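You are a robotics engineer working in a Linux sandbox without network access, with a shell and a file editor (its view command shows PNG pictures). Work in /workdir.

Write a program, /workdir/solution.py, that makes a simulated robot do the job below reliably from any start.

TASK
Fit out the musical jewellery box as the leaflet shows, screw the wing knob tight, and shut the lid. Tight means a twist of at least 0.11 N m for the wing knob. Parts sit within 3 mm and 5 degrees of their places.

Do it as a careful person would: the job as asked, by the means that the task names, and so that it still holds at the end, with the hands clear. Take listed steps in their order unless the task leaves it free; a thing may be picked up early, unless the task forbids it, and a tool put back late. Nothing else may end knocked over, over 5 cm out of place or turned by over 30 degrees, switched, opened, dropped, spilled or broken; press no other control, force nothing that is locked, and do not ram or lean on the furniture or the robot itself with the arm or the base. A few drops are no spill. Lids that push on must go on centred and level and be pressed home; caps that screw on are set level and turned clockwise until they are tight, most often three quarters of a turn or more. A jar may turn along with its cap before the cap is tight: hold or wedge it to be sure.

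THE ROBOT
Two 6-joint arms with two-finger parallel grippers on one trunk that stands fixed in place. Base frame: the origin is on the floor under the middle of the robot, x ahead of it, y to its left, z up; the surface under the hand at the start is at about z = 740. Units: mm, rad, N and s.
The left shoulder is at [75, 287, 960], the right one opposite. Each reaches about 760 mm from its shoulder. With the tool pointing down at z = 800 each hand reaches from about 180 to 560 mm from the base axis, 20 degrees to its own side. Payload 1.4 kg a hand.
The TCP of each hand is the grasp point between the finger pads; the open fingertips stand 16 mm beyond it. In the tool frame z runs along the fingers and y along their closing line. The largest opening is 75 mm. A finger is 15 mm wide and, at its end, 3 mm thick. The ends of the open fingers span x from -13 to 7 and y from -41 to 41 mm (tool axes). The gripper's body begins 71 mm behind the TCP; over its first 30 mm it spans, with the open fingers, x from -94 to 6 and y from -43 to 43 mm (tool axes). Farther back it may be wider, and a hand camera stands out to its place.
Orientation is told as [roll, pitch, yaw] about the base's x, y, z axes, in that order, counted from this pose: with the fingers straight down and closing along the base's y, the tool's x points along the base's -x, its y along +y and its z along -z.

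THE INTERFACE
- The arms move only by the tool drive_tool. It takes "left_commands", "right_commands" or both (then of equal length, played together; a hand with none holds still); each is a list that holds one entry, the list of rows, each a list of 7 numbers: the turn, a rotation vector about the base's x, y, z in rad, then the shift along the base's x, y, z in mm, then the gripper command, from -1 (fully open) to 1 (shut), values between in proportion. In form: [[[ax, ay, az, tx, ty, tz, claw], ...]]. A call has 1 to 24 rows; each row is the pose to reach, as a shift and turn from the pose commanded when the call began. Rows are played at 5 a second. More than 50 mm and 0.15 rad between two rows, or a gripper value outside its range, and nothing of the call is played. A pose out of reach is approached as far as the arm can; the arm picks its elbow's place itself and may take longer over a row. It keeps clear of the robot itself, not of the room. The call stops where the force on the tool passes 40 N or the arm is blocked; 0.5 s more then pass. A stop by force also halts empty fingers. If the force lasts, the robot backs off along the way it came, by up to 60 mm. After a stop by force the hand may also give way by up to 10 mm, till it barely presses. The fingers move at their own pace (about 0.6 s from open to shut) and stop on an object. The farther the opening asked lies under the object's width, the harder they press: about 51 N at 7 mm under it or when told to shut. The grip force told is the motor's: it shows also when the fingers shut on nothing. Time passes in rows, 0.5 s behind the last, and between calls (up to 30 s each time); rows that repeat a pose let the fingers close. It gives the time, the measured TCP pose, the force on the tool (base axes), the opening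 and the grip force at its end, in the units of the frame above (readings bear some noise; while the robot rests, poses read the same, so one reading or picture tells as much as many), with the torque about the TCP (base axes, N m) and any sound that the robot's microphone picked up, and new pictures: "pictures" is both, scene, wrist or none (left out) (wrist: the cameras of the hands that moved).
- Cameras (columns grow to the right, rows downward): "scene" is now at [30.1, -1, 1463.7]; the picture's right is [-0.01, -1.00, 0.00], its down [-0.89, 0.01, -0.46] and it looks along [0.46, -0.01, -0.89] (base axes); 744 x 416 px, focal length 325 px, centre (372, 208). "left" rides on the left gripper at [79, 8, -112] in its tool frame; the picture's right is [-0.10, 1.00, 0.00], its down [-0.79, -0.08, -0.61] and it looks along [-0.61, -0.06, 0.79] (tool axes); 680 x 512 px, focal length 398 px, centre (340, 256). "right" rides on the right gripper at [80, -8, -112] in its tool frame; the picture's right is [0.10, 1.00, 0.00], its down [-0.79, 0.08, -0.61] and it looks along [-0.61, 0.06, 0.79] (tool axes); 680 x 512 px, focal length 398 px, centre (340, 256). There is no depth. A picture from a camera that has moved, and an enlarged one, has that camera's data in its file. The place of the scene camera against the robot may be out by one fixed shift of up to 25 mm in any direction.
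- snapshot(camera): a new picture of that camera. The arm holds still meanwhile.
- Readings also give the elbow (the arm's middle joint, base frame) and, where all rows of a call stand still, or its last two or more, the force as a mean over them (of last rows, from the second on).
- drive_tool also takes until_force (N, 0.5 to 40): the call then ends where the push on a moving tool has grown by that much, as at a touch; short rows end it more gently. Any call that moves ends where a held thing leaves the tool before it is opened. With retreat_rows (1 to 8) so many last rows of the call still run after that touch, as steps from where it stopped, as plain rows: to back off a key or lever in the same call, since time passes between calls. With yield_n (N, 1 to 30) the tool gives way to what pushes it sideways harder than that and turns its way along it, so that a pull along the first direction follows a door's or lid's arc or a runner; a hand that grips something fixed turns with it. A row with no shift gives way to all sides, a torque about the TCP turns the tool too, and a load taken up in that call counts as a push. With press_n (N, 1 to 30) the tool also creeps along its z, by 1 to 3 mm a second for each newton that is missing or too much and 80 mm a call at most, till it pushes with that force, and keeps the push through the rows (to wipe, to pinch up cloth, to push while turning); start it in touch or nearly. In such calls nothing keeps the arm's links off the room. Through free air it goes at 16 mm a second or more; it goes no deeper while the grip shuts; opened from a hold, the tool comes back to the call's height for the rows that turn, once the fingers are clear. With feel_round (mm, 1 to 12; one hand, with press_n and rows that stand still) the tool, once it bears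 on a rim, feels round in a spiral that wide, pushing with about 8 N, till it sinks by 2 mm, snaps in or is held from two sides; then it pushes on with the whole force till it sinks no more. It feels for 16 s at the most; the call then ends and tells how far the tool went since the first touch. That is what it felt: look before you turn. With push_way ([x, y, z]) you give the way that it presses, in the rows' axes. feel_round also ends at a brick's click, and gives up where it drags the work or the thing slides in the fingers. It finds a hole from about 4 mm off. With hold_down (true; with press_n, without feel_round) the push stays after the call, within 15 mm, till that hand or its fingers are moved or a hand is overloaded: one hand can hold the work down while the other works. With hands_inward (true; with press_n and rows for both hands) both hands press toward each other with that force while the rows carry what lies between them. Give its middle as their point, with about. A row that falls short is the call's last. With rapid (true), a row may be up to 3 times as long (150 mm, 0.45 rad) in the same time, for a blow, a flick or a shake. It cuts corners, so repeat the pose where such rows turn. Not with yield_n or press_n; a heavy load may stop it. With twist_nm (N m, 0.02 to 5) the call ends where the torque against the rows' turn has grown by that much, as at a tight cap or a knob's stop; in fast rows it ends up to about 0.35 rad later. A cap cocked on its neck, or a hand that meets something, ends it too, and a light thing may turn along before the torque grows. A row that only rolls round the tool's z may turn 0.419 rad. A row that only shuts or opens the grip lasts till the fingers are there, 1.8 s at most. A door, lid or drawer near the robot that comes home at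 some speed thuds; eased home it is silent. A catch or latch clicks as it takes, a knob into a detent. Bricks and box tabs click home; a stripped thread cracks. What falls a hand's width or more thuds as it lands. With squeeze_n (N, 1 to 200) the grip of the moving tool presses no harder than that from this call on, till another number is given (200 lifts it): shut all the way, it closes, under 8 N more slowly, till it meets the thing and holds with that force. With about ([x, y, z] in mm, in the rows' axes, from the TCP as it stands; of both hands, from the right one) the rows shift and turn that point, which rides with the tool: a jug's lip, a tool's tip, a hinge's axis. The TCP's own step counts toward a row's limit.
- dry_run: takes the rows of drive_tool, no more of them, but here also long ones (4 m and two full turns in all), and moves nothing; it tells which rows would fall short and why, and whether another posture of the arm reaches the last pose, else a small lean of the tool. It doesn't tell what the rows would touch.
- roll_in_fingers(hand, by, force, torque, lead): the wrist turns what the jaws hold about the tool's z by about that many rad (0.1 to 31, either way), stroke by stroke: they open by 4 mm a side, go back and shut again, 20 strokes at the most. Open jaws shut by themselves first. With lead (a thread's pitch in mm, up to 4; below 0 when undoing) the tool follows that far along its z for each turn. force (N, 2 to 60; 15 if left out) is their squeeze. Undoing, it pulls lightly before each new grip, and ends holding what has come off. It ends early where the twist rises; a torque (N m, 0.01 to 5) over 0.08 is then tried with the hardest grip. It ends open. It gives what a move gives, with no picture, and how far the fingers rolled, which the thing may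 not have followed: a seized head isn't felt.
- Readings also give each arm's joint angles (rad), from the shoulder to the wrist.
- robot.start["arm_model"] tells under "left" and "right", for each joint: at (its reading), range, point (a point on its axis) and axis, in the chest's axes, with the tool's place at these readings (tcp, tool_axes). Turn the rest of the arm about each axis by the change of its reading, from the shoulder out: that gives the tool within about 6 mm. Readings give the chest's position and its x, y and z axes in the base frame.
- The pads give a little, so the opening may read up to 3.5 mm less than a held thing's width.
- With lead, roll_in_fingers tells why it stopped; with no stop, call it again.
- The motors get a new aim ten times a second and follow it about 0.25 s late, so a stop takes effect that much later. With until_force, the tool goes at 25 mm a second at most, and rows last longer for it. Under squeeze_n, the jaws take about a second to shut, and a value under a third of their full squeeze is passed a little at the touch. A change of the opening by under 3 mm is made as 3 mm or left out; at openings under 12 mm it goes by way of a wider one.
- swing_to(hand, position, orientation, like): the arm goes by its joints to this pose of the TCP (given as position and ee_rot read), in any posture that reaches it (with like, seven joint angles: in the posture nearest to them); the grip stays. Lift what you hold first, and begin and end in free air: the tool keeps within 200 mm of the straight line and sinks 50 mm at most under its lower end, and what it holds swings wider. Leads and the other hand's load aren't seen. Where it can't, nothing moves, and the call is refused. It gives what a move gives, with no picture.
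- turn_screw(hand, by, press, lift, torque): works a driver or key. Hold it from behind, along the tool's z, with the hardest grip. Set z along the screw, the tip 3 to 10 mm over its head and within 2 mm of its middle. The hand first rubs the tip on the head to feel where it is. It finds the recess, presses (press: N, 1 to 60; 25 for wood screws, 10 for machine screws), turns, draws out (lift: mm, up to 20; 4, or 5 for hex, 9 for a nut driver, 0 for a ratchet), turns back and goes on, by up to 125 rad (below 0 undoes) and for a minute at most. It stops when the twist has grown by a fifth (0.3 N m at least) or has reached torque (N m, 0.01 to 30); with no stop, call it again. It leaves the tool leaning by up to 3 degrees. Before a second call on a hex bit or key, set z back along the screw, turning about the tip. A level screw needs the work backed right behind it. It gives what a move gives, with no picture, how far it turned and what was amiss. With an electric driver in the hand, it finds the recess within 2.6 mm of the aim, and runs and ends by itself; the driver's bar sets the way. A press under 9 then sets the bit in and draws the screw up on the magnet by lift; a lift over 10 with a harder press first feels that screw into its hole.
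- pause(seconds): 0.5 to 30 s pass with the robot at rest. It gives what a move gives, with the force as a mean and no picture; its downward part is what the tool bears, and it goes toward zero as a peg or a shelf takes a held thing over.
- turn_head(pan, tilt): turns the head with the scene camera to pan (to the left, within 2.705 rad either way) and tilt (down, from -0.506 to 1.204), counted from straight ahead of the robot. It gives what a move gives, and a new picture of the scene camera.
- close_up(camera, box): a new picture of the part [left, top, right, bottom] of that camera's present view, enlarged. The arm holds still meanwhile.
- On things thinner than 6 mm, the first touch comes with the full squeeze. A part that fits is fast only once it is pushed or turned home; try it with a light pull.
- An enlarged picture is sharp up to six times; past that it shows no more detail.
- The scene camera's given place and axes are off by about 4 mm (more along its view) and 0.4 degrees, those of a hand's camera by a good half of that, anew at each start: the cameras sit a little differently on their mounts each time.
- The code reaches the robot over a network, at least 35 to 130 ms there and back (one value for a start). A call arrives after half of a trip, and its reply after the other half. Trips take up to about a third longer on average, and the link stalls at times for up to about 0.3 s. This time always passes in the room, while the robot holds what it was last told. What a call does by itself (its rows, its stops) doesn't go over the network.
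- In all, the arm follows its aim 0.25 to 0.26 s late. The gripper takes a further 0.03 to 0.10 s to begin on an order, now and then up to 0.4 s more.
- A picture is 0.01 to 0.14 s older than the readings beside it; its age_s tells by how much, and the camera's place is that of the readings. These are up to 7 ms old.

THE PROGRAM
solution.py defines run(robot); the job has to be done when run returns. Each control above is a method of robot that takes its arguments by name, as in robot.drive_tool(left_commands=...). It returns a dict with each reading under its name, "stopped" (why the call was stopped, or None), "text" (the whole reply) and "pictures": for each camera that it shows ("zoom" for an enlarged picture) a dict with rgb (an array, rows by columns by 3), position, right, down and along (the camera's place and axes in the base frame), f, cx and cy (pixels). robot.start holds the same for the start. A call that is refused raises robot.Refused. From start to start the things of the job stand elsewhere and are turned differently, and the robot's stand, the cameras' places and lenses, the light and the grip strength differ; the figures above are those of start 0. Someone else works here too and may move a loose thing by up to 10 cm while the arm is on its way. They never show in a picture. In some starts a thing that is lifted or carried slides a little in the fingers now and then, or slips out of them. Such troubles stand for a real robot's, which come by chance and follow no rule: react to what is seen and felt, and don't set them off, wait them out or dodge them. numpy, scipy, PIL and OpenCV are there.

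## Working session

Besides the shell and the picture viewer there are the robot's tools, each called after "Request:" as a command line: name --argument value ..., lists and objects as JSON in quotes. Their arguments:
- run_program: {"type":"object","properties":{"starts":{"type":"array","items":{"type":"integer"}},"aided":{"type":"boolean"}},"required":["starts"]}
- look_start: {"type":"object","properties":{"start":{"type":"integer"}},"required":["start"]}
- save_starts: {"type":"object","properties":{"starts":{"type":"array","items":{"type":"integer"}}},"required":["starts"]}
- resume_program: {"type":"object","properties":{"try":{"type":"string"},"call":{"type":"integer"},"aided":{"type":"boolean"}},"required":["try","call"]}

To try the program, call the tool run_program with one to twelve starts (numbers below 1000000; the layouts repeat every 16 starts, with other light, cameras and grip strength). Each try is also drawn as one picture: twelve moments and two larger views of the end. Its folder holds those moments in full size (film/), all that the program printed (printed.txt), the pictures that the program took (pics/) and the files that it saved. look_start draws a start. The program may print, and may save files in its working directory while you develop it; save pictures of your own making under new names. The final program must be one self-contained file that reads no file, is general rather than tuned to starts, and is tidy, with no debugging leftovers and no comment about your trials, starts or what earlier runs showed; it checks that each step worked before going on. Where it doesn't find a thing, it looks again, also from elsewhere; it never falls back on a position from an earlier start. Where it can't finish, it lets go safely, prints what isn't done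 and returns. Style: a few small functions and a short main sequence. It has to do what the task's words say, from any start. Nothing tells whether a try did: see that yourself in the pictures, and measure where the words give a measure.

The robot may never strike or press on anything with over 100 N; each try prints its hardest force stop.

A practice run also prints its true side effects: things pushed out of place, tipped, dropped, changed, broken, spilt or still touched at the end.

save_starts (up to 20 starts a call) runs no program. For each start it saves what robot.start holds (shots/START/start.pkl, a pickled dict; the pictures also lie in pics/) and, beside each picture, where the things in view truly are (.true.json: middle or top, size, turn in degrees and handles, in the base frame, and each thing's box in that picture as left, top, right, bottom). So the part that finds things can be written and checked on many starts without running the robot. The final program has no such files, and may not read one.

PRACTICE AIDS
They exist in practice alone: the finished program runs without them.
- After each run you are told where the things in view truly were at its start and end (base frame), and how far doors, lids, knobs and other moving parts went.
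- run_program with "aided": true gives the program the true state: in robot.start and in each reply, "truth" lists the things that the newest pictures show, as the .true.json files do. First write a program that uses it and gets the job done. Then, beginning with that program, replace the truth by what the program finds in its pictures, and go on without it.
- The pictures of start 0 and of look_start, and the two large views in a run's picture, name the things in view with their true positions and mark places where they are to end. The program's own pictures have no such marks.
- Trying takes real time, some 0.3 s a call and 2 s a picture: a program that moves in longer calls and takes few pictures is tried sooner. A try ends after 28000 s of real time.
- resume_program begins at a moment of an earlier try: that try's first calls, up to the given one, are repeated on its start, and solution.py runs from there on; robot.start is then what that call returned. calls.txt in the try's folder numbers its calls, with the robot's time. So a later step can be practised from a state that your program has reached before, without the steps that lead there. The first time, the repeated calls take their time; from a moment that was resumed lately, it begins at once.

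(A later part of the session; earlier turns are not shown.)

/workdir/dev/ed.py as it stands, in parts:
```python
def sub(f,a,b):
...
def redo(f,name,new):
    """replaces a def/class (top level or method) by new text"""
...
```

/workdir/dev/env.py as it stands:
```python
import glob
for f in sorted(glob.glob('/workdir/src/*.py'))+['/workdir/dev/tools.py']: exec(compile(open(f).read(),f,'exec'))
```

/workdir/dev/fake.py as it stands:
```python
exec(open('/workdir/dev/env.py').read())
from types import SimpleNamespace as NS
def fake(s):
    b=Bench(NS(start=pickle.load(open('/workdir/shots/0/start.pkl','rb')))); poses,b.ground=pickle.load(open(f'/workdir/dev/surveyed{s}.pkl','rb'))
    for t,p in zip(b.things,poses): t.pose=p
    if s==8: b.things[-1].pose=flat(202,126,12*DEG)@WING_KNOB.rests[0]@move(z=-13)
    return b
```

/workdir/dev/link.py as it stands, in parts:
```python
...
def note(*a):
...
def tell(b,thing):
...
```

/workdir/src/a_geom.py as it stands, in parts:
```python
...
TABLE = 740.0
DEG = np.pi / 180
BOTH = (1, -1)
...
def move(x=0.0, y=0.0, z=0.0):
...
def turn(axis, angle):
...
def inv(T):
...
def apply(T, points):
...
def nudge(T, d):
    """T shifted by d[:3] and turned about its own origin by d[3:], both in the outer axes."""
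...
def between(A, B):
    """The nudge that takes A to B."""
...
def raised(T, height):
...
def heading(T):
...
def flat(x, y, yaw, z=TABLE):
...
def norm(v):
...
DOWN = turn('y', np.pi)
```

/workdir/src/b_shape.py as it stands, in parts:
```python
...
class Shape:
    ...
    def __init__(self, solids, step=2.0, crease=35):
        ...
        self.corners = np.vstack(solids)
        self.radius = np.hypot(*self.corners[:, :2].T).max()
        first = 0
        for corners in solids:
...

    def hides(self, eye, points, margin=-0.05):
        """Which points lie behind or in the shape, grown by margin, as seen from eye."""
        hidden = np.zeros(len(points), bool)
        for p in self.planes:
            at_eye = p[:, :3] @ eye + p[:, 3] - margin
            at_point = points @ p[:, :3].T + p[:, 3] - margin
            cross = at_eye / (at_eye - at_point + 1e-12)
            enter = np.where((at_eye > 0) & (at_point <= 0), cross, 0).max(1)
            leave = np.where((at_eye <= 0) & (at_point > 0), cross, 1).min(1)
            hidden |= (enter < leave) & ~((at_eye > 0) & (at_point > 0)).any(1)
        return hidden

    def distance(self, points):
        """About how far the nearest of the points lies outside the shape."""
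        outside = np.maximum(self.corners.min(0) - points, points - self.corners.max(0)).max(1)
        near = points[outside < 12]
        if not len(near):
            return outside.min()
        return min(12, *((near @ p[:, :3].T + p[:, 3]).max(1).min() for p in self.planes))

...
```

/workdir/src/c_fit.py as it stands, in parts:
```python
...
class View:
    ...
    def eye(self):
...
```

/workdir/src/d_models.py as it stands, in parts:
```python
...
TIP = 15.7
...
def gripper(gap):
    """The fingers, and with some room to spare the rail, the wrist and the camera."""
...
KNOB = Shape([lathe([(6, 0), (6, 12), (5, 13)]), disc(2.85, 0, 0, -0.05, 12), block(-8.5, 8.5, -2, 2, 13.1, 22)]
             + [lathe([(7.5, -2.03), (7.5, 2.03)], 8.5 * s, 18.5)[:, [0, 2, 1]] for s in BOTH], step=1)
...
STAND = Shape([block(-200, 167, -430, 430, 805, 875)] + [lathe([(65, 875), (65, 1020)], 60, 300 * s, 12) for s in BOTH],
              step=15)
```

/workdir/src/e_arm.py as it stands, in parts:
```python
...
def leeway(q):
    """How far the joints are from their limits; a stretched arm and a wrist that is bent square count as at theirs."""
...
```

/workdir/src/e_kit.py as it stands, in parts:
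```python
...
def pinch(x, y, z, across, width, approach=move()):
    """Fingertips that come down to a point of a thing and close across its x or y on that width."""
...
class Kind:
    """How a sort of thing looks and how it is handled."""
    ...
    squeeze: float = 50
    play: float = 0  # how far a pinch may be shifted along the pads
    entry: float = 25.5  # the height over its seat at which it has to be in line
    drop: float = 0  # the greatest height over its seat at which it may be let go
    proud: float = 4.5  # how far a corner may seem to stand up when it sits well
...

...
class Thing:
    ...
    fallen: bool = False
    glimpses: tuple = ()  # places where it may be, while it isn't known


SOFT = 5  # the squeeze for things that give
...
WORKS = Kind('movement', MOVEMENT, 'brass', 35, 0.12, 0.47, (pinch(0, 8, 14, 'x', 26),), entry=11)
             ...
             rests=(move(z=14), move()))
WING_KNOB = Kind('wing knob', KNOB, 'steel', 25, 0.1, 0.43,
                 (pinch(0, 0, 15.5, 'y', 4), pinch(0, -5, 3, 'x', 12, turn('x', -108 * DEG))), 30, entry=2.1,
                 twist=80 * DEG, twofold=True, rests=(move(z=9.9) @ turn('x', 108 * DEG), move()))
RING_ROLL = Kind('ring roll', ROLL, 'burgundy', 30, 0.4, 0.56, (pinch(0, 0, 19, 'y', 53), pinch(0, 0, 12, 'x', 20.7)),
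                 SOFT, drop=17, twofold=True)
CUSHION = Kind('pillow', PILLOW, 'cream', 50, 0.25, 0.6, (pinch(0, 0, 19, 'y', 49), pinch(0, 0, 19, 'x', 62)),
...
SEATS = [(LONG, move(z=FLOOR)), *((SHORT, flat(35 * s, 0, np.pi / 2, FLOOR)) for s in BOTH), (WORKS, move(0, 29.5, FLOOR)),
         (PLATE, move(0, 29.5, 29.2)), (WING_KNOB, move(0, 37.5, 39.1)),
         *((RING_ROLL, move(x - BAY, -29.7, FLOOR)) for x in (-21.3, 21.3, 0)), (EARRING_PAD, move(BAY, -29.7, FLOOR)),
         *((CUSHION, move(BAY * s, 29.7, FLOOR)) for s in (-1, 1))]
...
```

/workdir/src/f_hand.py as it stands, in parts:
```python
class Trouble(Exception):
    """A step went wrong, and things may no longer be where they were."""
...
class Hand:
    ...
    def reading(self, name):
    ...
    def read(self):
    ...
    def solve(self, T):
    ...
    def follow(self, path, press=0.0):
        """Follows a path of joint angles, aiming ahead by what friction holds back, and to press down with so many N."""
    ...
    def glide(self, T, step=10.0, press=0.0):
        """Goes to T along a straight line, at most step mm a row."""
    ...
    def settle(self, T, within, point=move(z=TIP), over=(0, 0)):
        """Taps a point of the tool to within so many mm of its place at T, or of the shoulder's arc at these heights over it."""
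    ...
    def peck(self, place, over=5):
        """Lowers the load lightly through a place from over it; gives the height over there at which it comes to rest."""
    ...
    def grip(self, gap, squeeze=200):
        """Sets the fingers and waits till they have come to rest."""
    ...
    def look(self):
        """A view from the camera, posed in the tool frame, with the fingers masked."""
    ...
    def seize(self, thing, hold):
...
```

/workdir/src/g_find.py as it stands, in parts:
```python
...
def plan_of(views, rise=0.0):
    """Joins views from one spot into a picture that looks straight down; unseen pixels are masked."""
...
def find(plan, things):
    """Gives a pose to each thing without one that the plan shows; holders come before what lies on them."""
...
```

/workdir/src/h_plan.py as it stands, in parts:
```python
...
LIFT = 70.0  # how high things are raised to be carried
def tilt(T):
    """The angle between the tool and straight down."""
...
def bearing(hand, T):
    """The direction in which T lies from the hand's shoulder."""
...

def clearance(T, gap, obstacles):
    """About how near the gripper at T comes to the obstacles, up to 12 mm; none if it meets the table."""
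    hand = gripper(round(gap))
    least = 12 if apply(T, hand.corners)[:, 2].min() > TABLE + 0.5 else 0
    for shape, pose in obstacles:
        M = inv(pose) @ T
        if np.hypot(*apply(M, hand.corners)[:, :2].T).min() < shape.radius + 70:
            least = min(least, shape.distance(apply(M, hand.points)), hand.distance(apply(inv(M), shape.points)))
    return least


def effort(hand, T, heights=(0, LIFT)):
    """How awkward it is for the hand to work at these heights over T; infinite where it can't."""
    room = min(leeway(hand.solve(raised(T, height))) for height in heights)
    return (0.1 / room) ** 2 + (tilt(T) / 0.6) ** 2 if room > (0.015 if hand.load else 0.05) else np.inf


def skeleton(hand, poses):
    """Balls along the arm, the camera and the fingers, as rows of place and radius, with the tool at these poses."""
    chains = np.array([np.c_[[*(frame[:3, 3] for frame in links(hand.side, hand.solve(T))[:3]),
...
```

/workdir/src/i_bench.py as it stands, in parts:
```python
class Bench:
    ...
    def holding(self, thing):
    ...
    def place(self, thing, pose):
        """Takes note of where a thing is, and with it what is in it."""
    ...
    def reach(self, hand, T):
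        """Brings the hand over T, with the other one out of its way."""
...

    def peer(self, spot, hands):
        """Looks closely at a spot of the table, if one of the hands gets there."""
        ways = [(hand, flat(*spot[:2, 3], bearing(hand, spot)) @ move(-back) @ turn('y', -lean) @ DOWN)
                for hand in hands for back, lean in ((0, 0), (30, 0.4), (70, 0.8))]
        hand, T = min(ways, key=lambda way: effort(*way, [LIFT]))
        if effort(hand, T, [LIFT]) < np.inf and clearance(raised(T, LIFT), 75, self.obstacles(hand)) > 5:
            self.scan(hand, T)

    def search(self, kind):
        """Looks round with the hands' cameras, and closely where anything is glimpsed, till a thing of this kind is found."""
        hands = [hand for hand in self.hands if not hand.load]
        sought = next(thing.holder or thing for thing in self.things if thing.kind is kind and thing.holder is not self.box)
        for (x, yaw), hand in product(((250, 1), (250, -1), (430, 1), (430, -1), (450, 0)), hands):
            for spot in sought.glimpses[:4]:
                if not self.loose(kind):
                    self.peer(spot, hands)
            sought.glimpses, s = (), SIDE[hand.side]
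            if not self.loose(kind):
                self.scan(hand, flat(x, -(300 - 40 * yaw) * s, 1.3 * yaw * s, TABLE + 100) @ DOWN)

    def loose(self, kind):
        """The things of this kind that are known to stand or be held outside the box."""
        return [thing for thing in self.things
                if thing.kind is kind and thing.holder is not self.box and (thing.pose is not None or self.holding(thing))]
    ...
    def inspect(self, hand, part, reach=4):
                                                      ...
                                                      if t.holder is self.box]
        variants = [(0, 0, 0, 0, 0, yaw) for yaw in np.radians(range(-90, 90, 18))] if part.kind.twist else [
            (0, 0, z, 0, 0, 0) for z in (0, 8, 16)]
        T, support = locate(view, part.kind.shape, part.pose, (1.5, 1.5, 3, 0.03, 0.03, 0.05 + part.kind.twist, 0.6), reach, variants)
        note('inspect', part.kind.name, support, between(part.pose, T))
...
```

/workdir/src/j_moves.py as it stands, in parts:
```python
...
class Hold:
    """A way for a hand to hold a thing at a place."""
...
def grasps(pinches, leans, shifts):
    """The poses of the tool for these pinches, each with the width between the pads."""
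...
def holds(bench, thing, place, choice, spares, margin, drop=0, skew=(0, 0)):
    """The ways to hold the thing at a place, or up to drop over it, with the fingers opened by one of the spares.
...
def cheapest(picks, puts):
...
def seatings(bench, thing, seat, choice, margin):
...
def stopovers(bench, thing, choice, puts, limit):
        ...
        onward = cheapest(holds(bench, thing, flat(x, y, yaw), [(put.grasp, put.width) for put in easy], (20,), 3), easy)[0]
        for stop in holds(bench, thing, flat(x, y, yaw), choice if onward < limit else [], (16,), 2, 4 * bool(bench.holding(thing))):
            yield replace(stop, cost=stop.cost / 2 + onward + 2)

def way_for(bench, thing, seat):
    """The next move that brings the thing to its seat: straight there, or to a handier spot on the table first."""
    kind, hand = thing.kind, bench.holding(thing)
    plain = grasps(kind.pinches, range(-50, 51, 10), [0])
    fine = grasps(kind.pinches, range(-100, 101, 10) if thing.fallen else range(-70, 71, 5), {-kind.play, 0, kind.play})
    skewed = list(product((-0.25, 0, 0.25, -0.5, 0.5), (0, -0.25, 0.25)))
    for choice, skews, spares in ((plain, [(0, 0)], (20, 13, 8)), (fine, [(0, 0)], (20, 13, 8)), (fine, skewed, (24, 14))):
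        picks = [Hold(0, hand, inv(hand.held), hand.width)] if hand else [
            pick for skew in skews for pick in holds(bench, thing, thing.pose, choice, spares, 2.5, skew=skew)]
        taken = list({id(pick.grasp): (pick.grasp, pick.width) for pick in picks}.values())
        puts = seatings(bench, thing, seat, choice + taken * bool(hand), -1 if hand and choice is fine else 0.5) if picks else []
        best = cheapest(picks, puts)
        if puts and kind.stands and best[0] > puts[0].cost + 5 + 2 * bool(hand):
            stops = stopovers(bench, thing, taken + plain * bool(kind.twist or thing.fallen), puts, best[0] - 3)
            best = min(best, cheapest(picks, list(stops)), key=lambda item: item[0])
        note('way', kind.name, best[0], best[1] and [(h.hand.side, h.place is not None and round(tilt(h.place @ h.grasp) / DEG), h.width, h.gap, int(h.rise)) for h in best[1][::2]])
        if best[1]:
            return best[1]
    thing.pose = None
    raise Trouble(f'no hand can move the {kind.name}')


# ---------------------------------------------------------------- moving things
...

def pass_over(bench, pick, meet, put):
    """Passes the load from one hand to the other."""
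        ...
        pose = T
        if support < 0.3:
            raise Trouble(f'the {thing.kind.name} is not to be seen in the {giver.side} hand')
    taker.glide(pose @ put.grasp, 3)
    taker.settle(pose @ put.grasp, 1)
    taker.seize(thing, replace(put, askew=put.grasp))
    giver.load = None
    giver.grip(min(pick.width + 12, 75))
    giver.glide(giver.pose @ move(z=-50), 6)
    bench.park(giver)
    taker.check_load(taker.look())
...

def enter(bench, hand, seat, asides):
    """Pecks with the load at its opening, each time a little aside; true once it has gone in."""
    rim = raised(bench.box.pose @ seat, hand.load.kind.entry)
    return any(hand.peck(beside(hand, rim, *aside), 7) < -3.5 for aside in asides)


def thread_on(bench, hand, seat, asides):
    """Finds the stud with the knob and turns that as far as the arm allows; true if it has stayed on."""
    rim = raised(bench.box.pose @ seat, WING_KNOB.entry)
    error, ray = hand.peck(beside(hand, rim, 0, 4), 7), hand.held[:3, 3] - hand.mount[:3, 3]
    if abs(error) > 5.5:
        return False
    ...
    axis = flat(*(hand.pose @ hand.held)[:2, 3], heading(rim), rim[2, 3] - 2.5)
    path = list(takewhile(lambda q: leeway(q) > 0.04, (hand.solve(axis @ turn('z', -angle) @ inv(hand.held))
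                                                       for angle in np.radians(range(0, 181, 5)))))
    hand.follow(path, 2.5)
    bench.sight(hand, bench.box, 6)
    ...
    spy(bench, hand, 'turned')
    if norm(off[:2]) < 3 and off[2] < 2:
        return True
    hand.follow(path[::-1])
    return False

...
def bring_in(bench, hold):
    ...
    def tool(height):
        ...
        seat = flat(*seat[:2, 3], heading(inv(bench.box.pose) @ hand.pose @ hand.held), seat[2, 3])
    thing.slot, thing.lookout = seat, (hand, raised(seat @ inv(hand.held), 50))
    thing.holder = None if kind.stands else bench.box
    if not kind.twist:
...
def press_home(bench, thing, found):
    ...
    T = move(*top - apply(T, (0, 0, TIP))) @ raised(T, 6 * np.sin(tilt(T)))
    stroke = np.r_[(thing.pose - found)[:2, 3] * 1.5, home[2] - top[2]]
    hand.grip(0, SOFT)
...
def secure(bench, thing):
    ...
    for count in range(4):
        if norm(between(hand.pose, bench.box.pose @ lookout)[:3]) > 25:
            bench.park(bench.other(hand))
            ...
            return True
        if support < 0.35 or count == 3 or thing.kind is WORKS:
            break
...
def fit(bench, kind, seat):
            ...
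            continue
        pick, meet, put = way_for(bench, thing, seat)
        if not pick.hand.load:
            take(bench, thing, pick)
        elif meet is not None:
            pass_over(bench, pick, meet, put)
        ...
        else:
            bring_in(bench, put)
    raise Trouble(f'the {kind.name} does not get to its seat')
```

```bash
cd /workdir; cat dev/ed.py; cat > /tmp/e1.py <<'E'
exec(open('/workdir/dev/ed.py').read())
redo('h_plan.py','clearance','''def clearance(T, gap, obstacles):
    """About how near the gripper at T comes to the obstacles, up to 12 mm; none if it meets the table."""
    hand = gripper(round(gap))
    least = 12 if apply(T, hand.corners)[:, 2].min() > TABLE + 0.5 else 0
    for shape, pose in obstacles:
        M = inv(pose) @ T
        corners = apply(M, hand.corners)
        if max(*corners.min(0) - shape.corners.max(0), *shape.corners.min(0) - corners.max(0)) < 12:
            least = min(least, shape.distance(apply(M, hand.points)), hand.distance(apply(inv(M), shape.points)))
    return least
''')
redo('h_plan.py','effort','''def effort(hand, T, heights=(0, LIFT)):
    """How awkward it is for the hand to work at these heights over T; infinite where it can't."""
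    room = min(leeway(hand.solve(raised(T, height))) for height in heights)
    if room < (0.015 if hand.load else 0.05):
        return np.inf
    free = min(clearance(raised(T, height + 8), 40, [(STAND, move(*hand.shift + (12, 0, 0)))]) for height in heights)
    return (0.1 / room) ** 2 + (tilt(T) / 0.6) ** 2 + (2 - free / 6) ** 2
''')
redo('j_moves.py','holds','''def holds(bench, thing, place, choice, spares, margin, drop=0, skew=0):
    """The ways to hold the thing at a place, or up to drop over it, with the fingers opened by one of the spares.

    skew turns the tool about the vertical. Ways like those that have failed cost more."""
    for hand, (grasp, width) in product(bench.hands, choice):
        T = nudge(place @ grasp @ move(z=TIP), np.array([0, 0, 0, 0, 0, skew])) @ move(z=-TIP)
        cost = effort(hand, T) if tilt(T) < 75 * DEG else np.inf
        itself = [] if hand.load else [(thing.kind.shape, raised(place, LIFT))]
        if cost < np.inf and clearance(raised(place @ grasp, LIFT), width + 3, itself) > 0.5:
            obstacles = bench.obstacles(hand, thing)
            cost += sum(3 / (1 + norm(between(T, M) * (0.01, 0.01, 0.01, 4, 4, 4)) ** 2) for h, M in thing.failures if h is hand)
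            for rise, spare in product(np.arange(drop + 1), spares):
                gap = min(width + spare, 75)
                if (all(clearance(raised(T, rise), opening, obstacles) > margin for opening in (gap, width, (gap + width) / 2))
                        and clearance(raised(T, LIFT), gap, itself) > 1 and clearance(raised(T, LIFT), gap, obstacles[:2]) > 3):
                    yield Hold(cost + (rise / 10) ** 2 + 4 / spare + 4 * abs(skew), hand, grasp, width, place, gap, rise,
                               inv(place) @ T)
                    break
''')
redo('j_moves.py','way_for','''def way_for(bench, thing, seat):
    """The next move that brings the thing to its seat: straight there, or to a handier spot on the table first."""
    kind, hand, best = thing.kind, bench.holding(thing), (np.inf, None)
    plain = grasps(kind.pinches[:2], range(-50, 51, 10), [0])
    fine = grasps(kind.pinches, range(-100, 101, 10) if thing.fallen else range(-70, 71, 5), {-kind.play, 0, kind.play})
    for choice, skews, spares in ((plain, [0], (32, 20, 13, 8)), (fine, [0], (20, 13, 8)), (fine, (-0.5, -0.25, 0.25, 0.5), (24, 14))):
        picks = [Hold(0, hand, inv(hand.held), hand.width)] if hand else [
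            pick for skew in skews for pick in holds(bench, thing, thing.pose, choice, spares, 2.5, skew=skew)]
        taken = list({id(pick.grasp): (pick.grasp, pick.width) for pick in picks}.values())
        puts = seatings(bench, thing, seat, choice + taken * bool(hand), -1 if hand and choice is fine else 0.5) if picks else []
        best = min(best, cheapest(picks, puts), key=lambda item: item[0])
        if puts and kind.stands and best[0] > puts[0].cost + 5 + 2 * bool(hand):
            stops = stopovers(bench, thing, taken + plain * bool(kind.twist or thing.fallen), puts, best[0] - 3)
            best = min(best, cheapest(picks, list(stops)), key=lambda item: item[0])
        note('way', kind.name, best[0], best[1] and [(h.hand.side, h.place is not None and round(tilt(h.place @ h.grasp) / DEG), h.width, h.gap, int(h.rise)) for h in best[1][::2]])
        if best[0] < 16:
            break
    if not best[1]:
        thing.pose = None
        raise Trouble(f'no hand can move the {kind.name}')
    return best[1]
''')
sub('e_kit.py','''    glimpses: tuple = ()  # places where it may be, while it isn't known
''','''    glimpses: tuple = ()  # places where it may be, while it isn't known
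    failures: tuple = ()  # hands, each with a pose at which its work on the thing went wrong
''')
sub('e_kit.py','''                 (pinch(0, 0, 15.5, 'y', 4), pinch(0, -5, 3, 'x', 12, turn('x', -108 * DEG))), 30, entry=2.1,
''','''                 (pinch(0, 0, 15.5, 'y', 4), *(pinch(0, 0, 3, 'x', 12, turn('z', roll) @ move(y=10 * abs(roll) - 5) @ turn('x', -108 * DEG))
                                               for roll in (0, -0.25, 0.25))), 30, entry=2.1,
''')
sub('j_moves.py','''def pass_over(bench''','''def feel_for_foot(hand):
    """Brings the fingertips, nearly shut round the knob's wings, up against its foot, whose distance the camera can't tell."""
    ray = (0, 0, TIP) - hand.mount[:3, 3]
    for _ in range(4):
        hand.grip(7)
        if hand.gap < 9:
            break
        hand.grip(20)
        hand.glide(hand.pose @ move(*-6 * ray / norm(ray)), 2)
    before = hand.pose
    hand.glide(hand.pose @ move(*9 * ray / norm(ray)), 2)
    note('foot', _, (inv(before) @ hand.pose)[:3, 3])


def pass_over(bench''')
sub('j_moves.py',"        if support < 0.3:\n            raise Trouble(f'the {thing.kind.name} is not to be seen in","        if support < 0.22:\n            raise Trouble(f'the {thing.kind.name} is not to be seen in")
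sub('j_moves.py','''    taker.glide(pose @ put.grasp, 3)
    taker.settle(pose @ put.grasp, 1)
    taker.seize(thing, replace(put, askew=put.grasp))
''','''    taker.glide(pose @ put.grasp, 3)
    taker.settle(pose @ put.grasp, 1)
    if thing.kind.twist and put.width < 6:
        feel_for_foot(taker)
        put = replace(put, grasp=raised(put.grasp, -2))
    taker.seize(thing, replace(put, askew=put.grasp))
''')
redo('j_moves.py','enter','''def enter(bench, hand, seat, asides):
    """Pecks with the load at its opening, each time a little aside and away from an end that has caught; true once it is in."""
    rim, away = raised(bench.box.pose @ seat, hand.load.kind.entry), move()
    for aside in asides:
        height = hand.peck(away @ beside(hand, rim, *aside), 7)
        x, y, _ = hand.reading('torque')
        if height + 20 * np.hypot(x, y) < -3.5:
            return True
        away = move(*np.clip((3 * y, -3 * x), -0.9, 0.9))
    return False
''')
sub('j_moves.py','''    path = list(takewhile(lambda q: leeway(q) > 0.04, (hand.solve(axis @ turn('z', -angle) @ inv(hand.held))
                                                       for angle in np.radians(range(0, 181, 5)))))
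''','''    path, beyond = (list(takewhile(lambda q: leeway(q) > 0.04, (hand.solve(axis @ turn('z', angle) @ inv(hand.held))
                                                                for angle in np.radians(angles))))
                    for angles in (range(0, -181, -5), range(5, 31, 5)))
''')
sub('j_moves.py','''    if norm(off[:2]) < 3 and off[2] < 2:
        return True
    hand.follow(path[::-1])
''','''    if norm(np.cross(off[:3], hand.pose[:3, :3] @ ray)) < 3 * norm(ray):
        return True
    hand.follow(path[::-1] + beyond)
''')
sub('j_moves.py','''    thing.slot, thing.lookout = seat, (hand, raised(seat @ inv(hand.held), 50))
''','''    rolls = [0] if kind.stands else (1.1, -1.1, 0.7, -0.7)  # a divider's tilt shows only from the side
    lookout = min((tool(50) @ turn('z', roll) for roll in rolls), key=lambda T: effort(hand, T, [0]))
    thing.slot, thing.lookout = seat, (hand, inv(bench.box.pose) @ lookout)
''')
sub('j_moves.py',"    stroke = np.r_[(thing.pose - found)[:2, 3] * 1.5, home[2] - top[2]]","    stroke = (home - top) * (1.5, 1.5, 1)")
sub('j_moves.py',"        if norm(between(hand.pose, bench.box.pose @ lookout)[:3]) > 25:","        if norm(between(hand.pose, bench.box.pose @ lookout) * (1, 1, 1, 80, 80, 80)) > 25:")
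sub('j_moves.py',"        if support < 0.35 or count == 3 or thing.kind is WORKS:","        if support < 0.35 or count == 3 or thing.kind is WORKS or proud > 15 and not thing.kind.stands:")
sub('j_moves.py','''        pick, meet, put = way_for(bench, thing, seat)
''','''        pick, meet, put = way_for(bench, thing, seat)
        hold, failures = put if pick.hand.load else pick, thing.failures
        thing.failures += ((hold.hand, hold.place @ hold.askew),)  # till the move is through
''')
sub('j_moves.py','''            bring_in(bench, put)
''','''            bring_in(bench, put)
        thing.failures = failures
''')
sub('i_bench.py','''        variants = [(0, 0, 0, 0, 0, yaw) for yaw in np.radians(range(-90, 90, 18))] if part.kind.twist else [
            (0, 0, z, 0, 0, 0) for z in (0, 8, 16)]
''','''        if part.kind.twist:
            variants = [(0, 0, 0, 0, 0, yaw) for yaw in np.radians(range(-90, 90, 18))]
        else:
            tipping = part.pose[:3, 1] / part.kind.shape.radius
            variants = [(0, 0, z, *way * z * tipping) for z in (0, 6, 13) for way in ([0] if part.kind.stands or not z else BOTH)]
''')
E
python3 /tmp/e1.py; grep -n "pinch(" src/*.py | head -20
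```

```text
def sub(f,a,b):
    f='/workdir/src/'+f if '/' not in f else f
    s=open(f).read(); assert s.count(a)==1,(f,s.count(a),a); open(f,'w').write(s.replace(a,b))
def redo(f,name,new):
    """replaces a def/class (top level or method) by new text"""
    import re
    f='/workdir/src/'+f; L=open(f).read().split('\n'); idx=[i for i,l in enumerate(L) if re.match(r'\s*(def|class) %s\b'%name,l)]
    i=min(idx,key=lambda i:len(L[i])-len(L[i].lstrip())); ind=len(L[i])-len(L[i].lstrip()); j=i+1
    while j<len(L) and (not L[j].strip() or len(L[j])-len(L[j].lstrip())>ind): j+=1
    while not L[j-1].strip(): j-=1
    L[i:j]=new.strip('\n').split('\n') if new.strip() else []
    open(f,'w').write('\n'.join(L))
src/e_kit.py:5:def pinch(x, y, z, across, width, approach=move()):
src/e_kit.py:48:LONG = Kind('long divider', LONG_DIVIDER, 'wood', 40, 0.4, 0.55, (pinch(0, 0, 12, 'y', 5.1),), play=14,
src/e_kit.py:50:SHORT = Kind('short divider', SHORT_DIVIDER, 'wood', 40, 0.4, 0.55, tuple(pinch(27 * s, 0, 12, 'y', 5.1) for s in BOTH),
src/e_kit.py:52:WORKS = Kind('movement', MOVEMENT, 'brass', 35, 0.12, 0.47, (pinch(0, 8, 14, 'x', 26),), entry=11)
src/e_kit.py:53:PLATE = Kind('cover', COVER, 'brass', 50, 0.4, 0.55, (pinch(0, 0, 1, 'x', 62),), 25, 8, entry=12, drop=6, proud=2.8,
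src/e_kit.py:56:                 (pinch(0, 0, 15.5, 'y', 4), *(pinch(0, 0, 3, 'x', 12, turn('z', roll) @ move(y=10 * abs(roll) - 5) @ turn('x', -108 * DEG))
src/e_kit.py:59:RING_ROLL = Kind('ring roll', ROLL, 'burgundy', 30, 0.4, 0.56, (pinch(0, 0, 19, 'y', 53), pinch(0, 0, 12, 'x', 20.7)),
src/e_kit.py:61:CUSHION = Kind('pillow', PILLOW, 'cream', 50, 0.25, 0.6, (pinch(0, 0, 19, 'y', 49), pinch(0, 0, 19, 'x', 62)),
src/e_kit.py:63:EARRING_PAD = Kind('earring pad', PAD, 'black', 55, 0.5, 0.5, (pinch(0, 0, 19, 'y', 51.8), pinch(0, 0, 19, 'x', 62)),
```

```bash
cd /workdir; cat > /tmp/e2.py <<'E'
exec(open('/workdir/dev/ed.py').read())
redo('i_bench.py','scan','')
redo('i_bench.py','peer','''    def peer(self, spot):
        """Looks for the missing things round a spot of the table, if a free hand gets there."""
        ways, (x, y) = [], spot[:2, 3]
        for hand in (hand for hand in self.hands if not hand.load):
            poses = [flat(x, y, bearing(hand, spot)) @ move(-75 * lean) @ turn('y', -lean) for lean in (0, 0.4, 0.8)]
            poses += [flat(x + 60, y, yaw) for yaw in (-1.5, 1.5)]
            ways += [(effort(hand, T, [LIFT]) + 0.3 * (k > 2), hand, T) for k, M in enumerate(poses) for T in [raised(M, 20) @ DOWN]
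                     if clearance(raised(T, LIFT), 75, self.obstacles(hand)) > 5]
        cost, hand, T = min(ways, key=lambda way: way[0], default=[np.inf] * 3)
        if cost < np.inf:
            self.reach(hand, T)
            view = hand.look()
            view.pose = hand.pose @ hand.mount
            plan = plan_of([view])
            rows, columns = np.indices(plan.mask.shape)
            plan.mask &= np.hypot(columns - plan.centre[0], rows - plan.centre[1]) < 1.9 * plan.f
            find(plan, [thing for thing in self.things if not self.holding(thing)])
            note('scan', hand.side, T[:2, 3].round(), [t.kind.name for t in self.things if t.pose is None])
''')
redo('i_bench.py','search','''    def search(self, kind):
        """Looks closely where anything is glimpsed, then under the robot's stand and elsewhere, till such a thing is found."""
        sought = [thing.holder or thing for thing in self.things if thing.kind is kind and thing.holder is not self.box]
        raster = [move(x, y) for x, step in ((200, 100), (380, 150), (520, 150)) for y in range(450, -451, -step)]
        seen = []
        while not self.loose(kind) and len(seen) < 40:
            spots = [T for T in sum((thing.glimpses for thing in sought), ()) + tuple(raster)
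                     if all(norm((T - M)[:2, 3]) > 40 for M in seen)]
            if not spots:
                break
            seen.append(spots[0])
            self.peer(spots[0])
        for thing in sought:
            thing.glimpses = ()
''')
sub('j_moves.py',"        if best[0] < 16:\n","        if best[0] < 16 or hand and choice is fine:\n")
s=open('/workdir/src/i_bench.py').read().replace('\n\n\n    def peer','\n\n    def peer'); open('/workdir/src/i_bench.py','w').write(s)
E
python3 /tmp/e2.py; cat dev/p.py; cat build.sh; ./build.sh; python3 dev/undef.py
```

```text
exec(open('/workdir/dev/fake.py').read())
for s in map(int,sys.argv[1:]):
    b=fake(s); out=[]; t0=time.time()
    for kind,seat in SEATS:
        th=[t for t in b.things if t.kind is kind and t.holder is not b.box and t.pose is not None]
        if not th: continue
        th=min(th,key=lambda t:norm((t.pose-b.box.pose)[:2,3])); o=kind.name.split()[-1][:3]
        for k in range(3):
            try: pick,meet,put=way_for(b,th,seat)
            except Trouble as t: o+=' FAIL(%s)'%type(t).__name__[:3]; break
            f=lambda h:'%s%d'%(h.hand.side[0].upper(),round(tilt(h.place@h.grasp)/DEG))
            o+=' '+f(pick)+('>'+f(put) if meet is not None else '')+('' if put.place[2,3]>742 else '~')+('*' if pick.gap<min(75,pick.width+13) else '')
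            th.pose=put.place
            if put.place[2,3]>742: o+='^%d'%put.rise if put.rise else ''; break
        th.slot=seat; th.holder=b.box; th.pose=b.box.pose@seat; out.append(o)
    print(s,'|'.join(out),'%.0fs'%(time.time()-t0),flush=True)
#!/bin/bash
cd /workdir; cat src/*.py dev/link.py "$@" > solution.py; python3 -c "import ast;ast.parse(open('/workdir/solution.py').read())"
undefined BLOB in run
undefined FIRST in run
unused ['TAG', 'TRUTH', 'run', 'sys', 'time']
```

```bash
cd /workdir; export OMP_NUM_THREADS=1 OPENBLAS_NUM_THREADS=1; (timeout 560 python3 dev/p.py 8 10 13 3 5 4 15 0 > /tmp/p1.txt 2>&1 &  timeout 560 python3 dev/p.py 1 2 6 7 9 11 12 14 > /tmp/p2.txt 2>&1; wait); cat /tmp/p1.txt /tmp/p2.txt
```

```text
8 div L0|div L0|div L0|mov FAIL(Tro)|cov L0^3|kno R33>L5|rol R10^17|rol L20^15|rol R40^10|pad R0^10|pil R0^10|pil R0^10 109s
10 div L0|div L0|div L0|mov R10~ R0|cov L10^3|kno L14>R5|rol R0^10|rol R0^10|rol R30~ L0^10|pad R0^10|pil R0^10|pil R0^10 84s
13 div R0|div R0|div R0|mov R0~ R0|cov L20^3|kno L10>R0|rol R0^10|rol R0^10|rol R0^10|pad R20^10|pil R20^10|pil R0^10 75s
3 div R30|div R20|div R20|mov R0~ R0|cov R30^3|kno L10>R0|rol R0^10|rol R30~ R0^10|rol R20^10|pad R0^10|pil R0^10|pil R10^10 83s
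5 div R0|div R0|div R0|mov R0|cov L0~* R0^3|kno L10>R0|rol R0^10|rol R20~ R0^10|rol R0^10|pad R0^10|pil R0^10|pil R30~ R0^10 92s
4 div L20|div L20|div L10|mov R40|cov L30^3|kno R14>L25|rol L0^10|rol L30^10|rol R0~ L0^10|pad R55~ R20^10|pil R20~ L20^10|pil R20~ R30^10 103s
1 div R0|div R0|div R0|mov R10|cov L0~ R20^3|kno L10>R0|rol R0^10|rol R10^10|rol R0^10|pad R0^10|pil R0^10|pil R0^10 61s
2 div L20|div L20|div L10|mov R0~ R10|cov L20^3|kno L30>R20|rol L0^10|rol R10^10|rol R10^10|pad R0^10|pil R20^10|pil R0^10 46s
6 div L30|div R0|div L40|mov R10|cov L0~ R10^3|kno L10>R20|rol R0~ L40^10|rol R0~ L30^10|rol R40^10|pad R10^10|pil R30^9|pil R0^10 47s
7 div L10|div L10|div L0|mov R20|cov L10^3|kno L20>R20|rol R20^10|rol R10^10|rol R20^10|pad R0^10|pil R30^10|pil R20^10 43s
9 div L30|div R10|div R20|mov R0|cov L0~ R0^3|kno L10>R0|rol R0^10|rol R20~ R0^10|rol R30^10|pad R10^10|pil R0^10|pil R0^10 66s
11 div L40|div L30|div L20|mov R0~ R30|cov L40^3|kno L10>R30|rol L0^10|rol R40^10|rol R40^10|pad R10^10|pil R40^10|pil R20^10 38s
12 div R30|div R20|div R20|mov R10|cov L0~ R10^3|kno L0>R0|rol R0^10|rol R0^10|rol R10^10|pad R0^10|pil R20^9|pil R0^10 57s
14 div L30|div R20|div L20|mov R10~ R10|cov L0~ R10^3|kno L10>R0|rol R0^10|rol R30^10|rol R0^10|pad R40~ R0^10|pil R10^10|pil R10^10 65s
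```

```bash
cd /workdir; export OMP_NUM_THREADS=1 OPENBLAS_NUM_THREADS=1; (timeout 400 python3 dev/p.py 15 0 > /tmp/p1.txt 2>&1 &) ; cat > /tmp/m8.py <<'E'
exec(open('/workdir/dev/fake.py').read())
b=fake(8)
for kind,seat in SEATS[:3]:
    th=[t for t in b.things if t.kind is kind and t.holder is not b.box][0]; th.slot=seat; th.holder=b.box; th.pose=b.box.pose@seat
kind,seat=SEATS[3]; th=[t for t in b.things if t.kind is kind][0]; print(th.pose[:3,3],heading(th.pose)/DEG,b.box.pose[:3,3],heading(b.box.pose)/DEG)
plain = grasps(kind.pinches[:2], range(-50, 51, 10), [0])
f=lambda hs:[(h.hand.side[0],round(tilt(h.place@h.grasp)/DEG),int(h.grasp[1,1]*1.1 or h.grasp[0,1]*1.1),round(h.cost,1)) for h in hs]
picks=list(holds(b,th,th.pose,plain,(32,20,13,8),2.5)); print(f(picks))
puts=seatings(b,th,seat,plain,0.5); print(f(puts))
print(b.spots(th,5))
st=list(stopovers(b,th,list({id(p.grasp):(p.grasp,p.width) for p in picks}.values()),puts,np.inf)); print(len(st),f(st)[:10])
E
python3 /tmp/m8.py; grep "way movement" runs/046_start72/notes.txt
```

```text
[ 211.63 -259.63  739.32] 28.410286086190506 [277.98 -72.31 739.97] -70.04788369756952
[('r', 30, 0, np.float64(7.6))]
[('r', 0, 0, np.float64(0.8)), ('l', 0, 0, np.float64(1.0)), ('l', 0, 0, np.float64(1.0)), ('r', 10, 0, np.float64(1.2)), ('l', 10, 0, np.float64(1.4)), ('l', 10, 0, np.float64(1.5)), ('l', 20, 0, np.float64(3.0)), ('r', 10, 0, np.float64(5.0)), ('l', 10, 0, np.float64(5.1)), ('l', 10, 0, np.float64(7.8)), ('l', 30, 0, np.float64(11.7))]
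[array([ 280., -260.]), array([ 340., -360.]), array([440., 280.]), array([480., 160.]), array([ 420., -420.])]
0 []
134 212s way movement inf None
134 212s way movement inf None
134 212s way movement 4.58 [('right', 0, 26, 50, 0), ('right', 0, 26, 42, 0)]
152 250s way movement 3.27 [('right', False, 26, 0, 0), ('right', 11, 26, 42, 0)]
161 269s way movement 1.07 [('right', 0, 26, 46, 0), ('right', 0, 26, 42, 0)]
176 290s way movement 0.86 [('right', False, 26, 0, 0), ('right', 1, 26, 42, 0)]
```

```bash
cd /workdir; cat >> /tmp/m8.py <<'E'
g=picks[0].grasp
for x,y in b.spots(th,5)[:2]:
    print([(round(effort(b.hands[1],flat(x,y,a)@g),1),round(clearance(flat(x,y,a)@g,42,b.obstacles(b.hands[1],th)),1)) for a in np.radians(range(0,360,30))])
    print([len(list(holds(b,th,flat(x,y,a),[(p.grasp,p.width) for p in puts[:4]],(20,),3))) for a in np.radians(range(0,360,30))])
fine = grasps(kind.pinches, range(-70, 71, 5), [0])
for sk in (0,-.25,.25,-.5,.5): print(sk,f(holds(b,th,th.pose,fine,(24,14),2.5,skew=sk)))
E
python3 /tmp/m8.py | tail -9 | sed 's/np.float64//g'; cat /tmp/p1.txt
```

```text
[((0.8), 12), ((0.8), (7.0)), ((0.8), (11.8)), ((0.9), (9.2)), ((0.9), (4.9)), ((0.8), (4.7)), ((0.8), (4.5)), ((24.0), (-5.6)), ((63.6), (-43.1)), (inf, (-43.9)), (inf, (-44.1)), ((24.2), (-5.6))]
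[4, 3, 0, 0, 0, 1, 4, 4, 3, 3, 3, 3]
[((0.8), 12), ((0.9), 12), ((1.2), 12), ((1.3), (7.3)), ((0.9), (8.2)), ((0.8), (11.7)), ((0.8), 12), ((1.4), 12), (inf, (7.4)), (inf, (-7.2)), (inf, (7.4)), ((0.8), (10.1))]
[4, 1, 1, 1, 1, 4, 4, 3, 3, 3, 3, 4]
0 [('r', 30, 0, (7.7)), ('r', 25, 0, (11.0))]
-0.25 []
0.25 []
-0.5 []
0.5 []
```

```bash
cd /workdir; cat > /tmp/e3.py <<'E'
exec(open('/workdir/dev/ed.py').read())
sub('e_kit.py','''    play: float = 0  # how far a pinch may be shifted along the pads
''','''    play: float = 0  # how far a pinch may be shifted along the pads
    odd_pinches: tuple = ()  # for where the plain ones can't be had
''')
sub('e_kit.py',"(pinch(0, 8, 14, 'x', 26),), entry=11)","(pinch(0, 8, 14, 'x', 26),), entry=11,\n             odd_pinches=tuple(pinch(0, 8, 14, 'x', 26, turn('z', yaw)) for yaw in (-0.6, -0.3, 0.3, 0.6)))")
sub('e_kit.py','''WING_KNOB = Kind('wing knob', KNOB, 'steel', 25, 0.1, 0.43,
                 (pinch(0, 0, 15.5, 'y', 4), *(pinch(0, 0, 3, 'x', 12, turn('z', roll) @ move(y=10 * abs(roll) - 5) @ turn('x', -108 * DEG))
                                               for roll in (0, -0.25, 0.25))), 30, entry=2.1,
                 twist=80 * DEG, twofold=True, rests=(move(z=9.9) @ turn('x', 108 * DEG), move()))
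''','''BY_FOOT = [pinch(0, 0, 3, 'x', 12, turn('z', roll) @ move(y=10 * abs(roll) - 5) @ turn('x', -108 * DEG)) for roll in (0, -0.25, 0.25)]
WING_KNOB = Kind('wing knob', KNOB, 'steel', 25, 0.1, 0.43, (pinch(0, 0, 15.5, 'y', 4), BY_FOOT[0]), 30, odd_pinches=tuple(BY_FOOT[1:]),
                 entry=2.1, twist=80 * DEG, twofold=True, rests=(move(z=9.9) @ turn('x', 108 * DEG), move()))
''')
sub('j_moves.py',"kind.pinches[:2]","kind.pinches")
sub('j_moves.py',"    fine = grasps(kind.pinches, range(-100, 101, 10) if thing.fallen else range(-70, 71, 5), {-kind.play, 0, kind.play})",
"    fine = grasps(kind.pinches + kind.odd_pinches, range(-100, 101, 10) if thing.fallen else range(-70, 71, 5), {-kind.play, 0, kind.play})")
sub('j_moves.py',"choice if onward < limit else [], (16,), 2,","choice if onward < limit else [], (16, 8), 2,")
sub('j_moves.py',"(fine, [0], (20, 13, 8))","(fine, [0], (32, 20, 13, 8))")
E
python3 /tmp/e3.py; export OMP_NUM_THREADS=1 OPENBLAS_NUM_THREADS=1; cat /tmp/p1.txt; cat > /tmp/prof.py <<'E'
import cProfile,pstats,sys
sys.argv=['p','8']
cProfile.run(open('/workdir/dev/p.py').read(),'/tmp/prof.out')
pstats.Stats('/tmp/prof.out').sort_stats('cumtime').print_stats(14)
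E
python3 /tmp/prof.py | cut -c1-200 | grep -v "^$" | head -24
```

```text
8 div L0|div L0|div L0|mov R20~* R0|cov L0^3|kno R33>L5|rol R10^17|rol L20^15|rol R40^10|pad R0^10|pil R0^10|pil R0^10 117s
Wed Dec 30 00:00:22 2026    /tmp/prof.out
         44654576 function calls (44568346 primitive calls) in 117.458 seconds
   Ordered by: cumulative time
   List reduced from 2356 to 14 due to restriction <14>
   ncalls  tottime  percall  cumtime  percall filename:lineno(function)
    434/1    0.005    0.000  117.466  117.466 {built-in method builtins.exec}
       13    0.002    0.000  116.949    8.996 /workdir/src/j_moves.py:92(way_for)
     4602    0.307    0.000  116.047    0.025 /workdir/src/j_moves.py:24(holds)
    68329    3.240    0.000  112.258    0.002 /workdir/src/h_plan.py:18(clearance)
    25843    0.015    0.000  100.478    0.004 {built-in method builtins.all}
    60366    0.047    0.000  100.471    0.002 /workdir/src/j_moves.py:37(<genexpr>)
   411330    8.066    0.000   88.851    0.000 /workdir/src/b_shape.py:80(distance)
       15    0.021    0.001   87.933    5.862 /workdir/src/j_moves.py:71(seatings)
  9441481   69.148    0.000   69.148    0.000 {method 'reduce' of 'numpy.ufunc' objects}
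  4787318    1.346    0.000   62.866    0.000 {method 'max' of 'numpy.ndarray' objects}
  3077996   16.776    0.000   61.433    0.000 /workdir/src/b_shape.py:86(<genexpr>)
     1278    0.005    0.000   22.379    0.018 /workdir/src/j_moves.py:83(stopovers)
  4649523    1.310    0.000   10.385    0.000 {method 'min' of 'numpy.ndarray' objects}
```

```bash
cd /workdir; cat > /tmp/e4.py <<'E'
exec(open('/workdir/dev/ed.py').read())
redo('b_shape.py','hides','''    def hides(self, eye, points, margin=-0.05):
        """Which points lie behind or in the shape, grown by margin, as seen from eye."""
        hidden = np.zeros(len(points), bool)
        for p in self.planes:
            at_eye, at_point = (p[:, :3] @ spots.T + p[:, 3:] - margin for spots in (eye[None], points))
            cross = at_eye / (at_eye - at_point + 1e-12)
            enter = np.where((at_eye > 0) & (at_point <= 0), cross, 0).max(0)
            leave = np.where((at_eye <= 0) & (at_point > 0), cross, 1).min(0)
            hidden |= (enter < leave) & ~((at_eye > 0) & (at_point > 0)).any(0)
        return hidden
''')
redo('b_shape.py','distance','''    def distance(self, points):
        """How far the nearest of the points lies outside the shape, up to 12 mm."""
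        points = points.T.copy()
        near = points[:, ((points > self.low[:, None] - 12) & (points < self.high[:, None] + 12)).all(0)]
        return min(12, *((p[:, :3] @ near + p[:, 3:]).max(0).min() for p in self.planes)) if near.size else 12
''')
sub('b_shape.py',"        self.radius = np.hypot(*self.corners[:, :2].T).max()\n","        self.low, self.high, self.radius = self.corners.min(0), self.corners.max(0), np.hypot(*self.corners[:, :2].T).max()\n")
sub('h_plan.py',"max(*corners.min(0) - shape.corners.max(0), *shape.corners.min(0) - corners.max(0)) < 12","(corners.min(0) < shape.high + 12).all() and (corners.max(0) > shape.low - 12).all()")
E
python3 /tmp/e4.py; grep -n "\.distance(" src/*.py | cut -c1-150; export OMP_NUM_THREADS=1 OPENBLAS_NUM_THREADS=1; python3 /tmp/prof.py | cut -c1-200 | grep -v "^$" | head -14; cat /tmp/p1.txt
```

```text
src/h_plan.py:26:            least = min(least, shape.distance(apply(M, hand.points)), hand.distance(apply(inv(M), shape.points)))
src/l_lid.py:210:    return list(takewhile(lambda T: T[0, 3] > 360 and OPEN_BOX.distance(apply(inv(T), others[others[:, 0] < box[0, 3] + 100])) > 5,
8 div L0|div L0|div L0|mov R20~* R0|cov L0^3|kno R33>L5|rol R10^17|rol L20^15|rol R40^10|pad R0^10|pil R0^10|pil R0^10 56s
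Wed Dec 30 00:01:36 2026    /tmp/prof.out
         39670813 function calls (39584581 primitive calls) in 56.206 seconds
   Ordered by: cumulative time
   List reduced from 2356 to 14 due to restriction <14>
   ncalls  tottime  percall  cumtime  percall filename:lineno(function)
    434/1    0.005    0.000   56.213   56.213 {built-in method builtins.exec}
       13    0.002    0.000   55.651    4.281 /workdir/src/j_moves.py:92(way_for)
     4602    0.316    0.000   54.831    0.012 /workdir/src/j_moves.py:24(holds)
    68329    2.983    0.000   50.697    0.001 /workdir/src/h_plan.py:18(clearance)
    25843    0.015    0.000   45.796    0.002 {built-in method builtins.all}
    60366    0.042    0.000   45.788    0.001 /workdir/src/j_moves.py:37(<genexpr>)
       15    0.022    0.001   40.052    2.670 /workdir/src/j_moves.py:71(seatings)
   411330    5.457    0.000   30.834    0.000 /workdir/src/b_shape.py:79(distance)
15 div R40|div R20|div R30|mov R10~ R20|cov L0~ R20^3|kno L0>R20|rol R20^10|rol R30^10|rol R30~ R20^10|pad R10^10|pil R20^9|pil R50~ R10^10 65s
0 div L20|div R10|div L10|mov R0~ R20|cov L30^3|kno L0>R20|rol R30^10|rol R10^10|rol R30~ L0^10|pad R20^10|pil R20^10|pil R0^10 56s
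```

```bash
cd /workdir; ./build.sh; python3 dev/undef.py
```

```text
undefined BLOB in run
undefined FIRST in run
unused ['TAG', 'TRUTH', 'run', 'sys', 'time']
```

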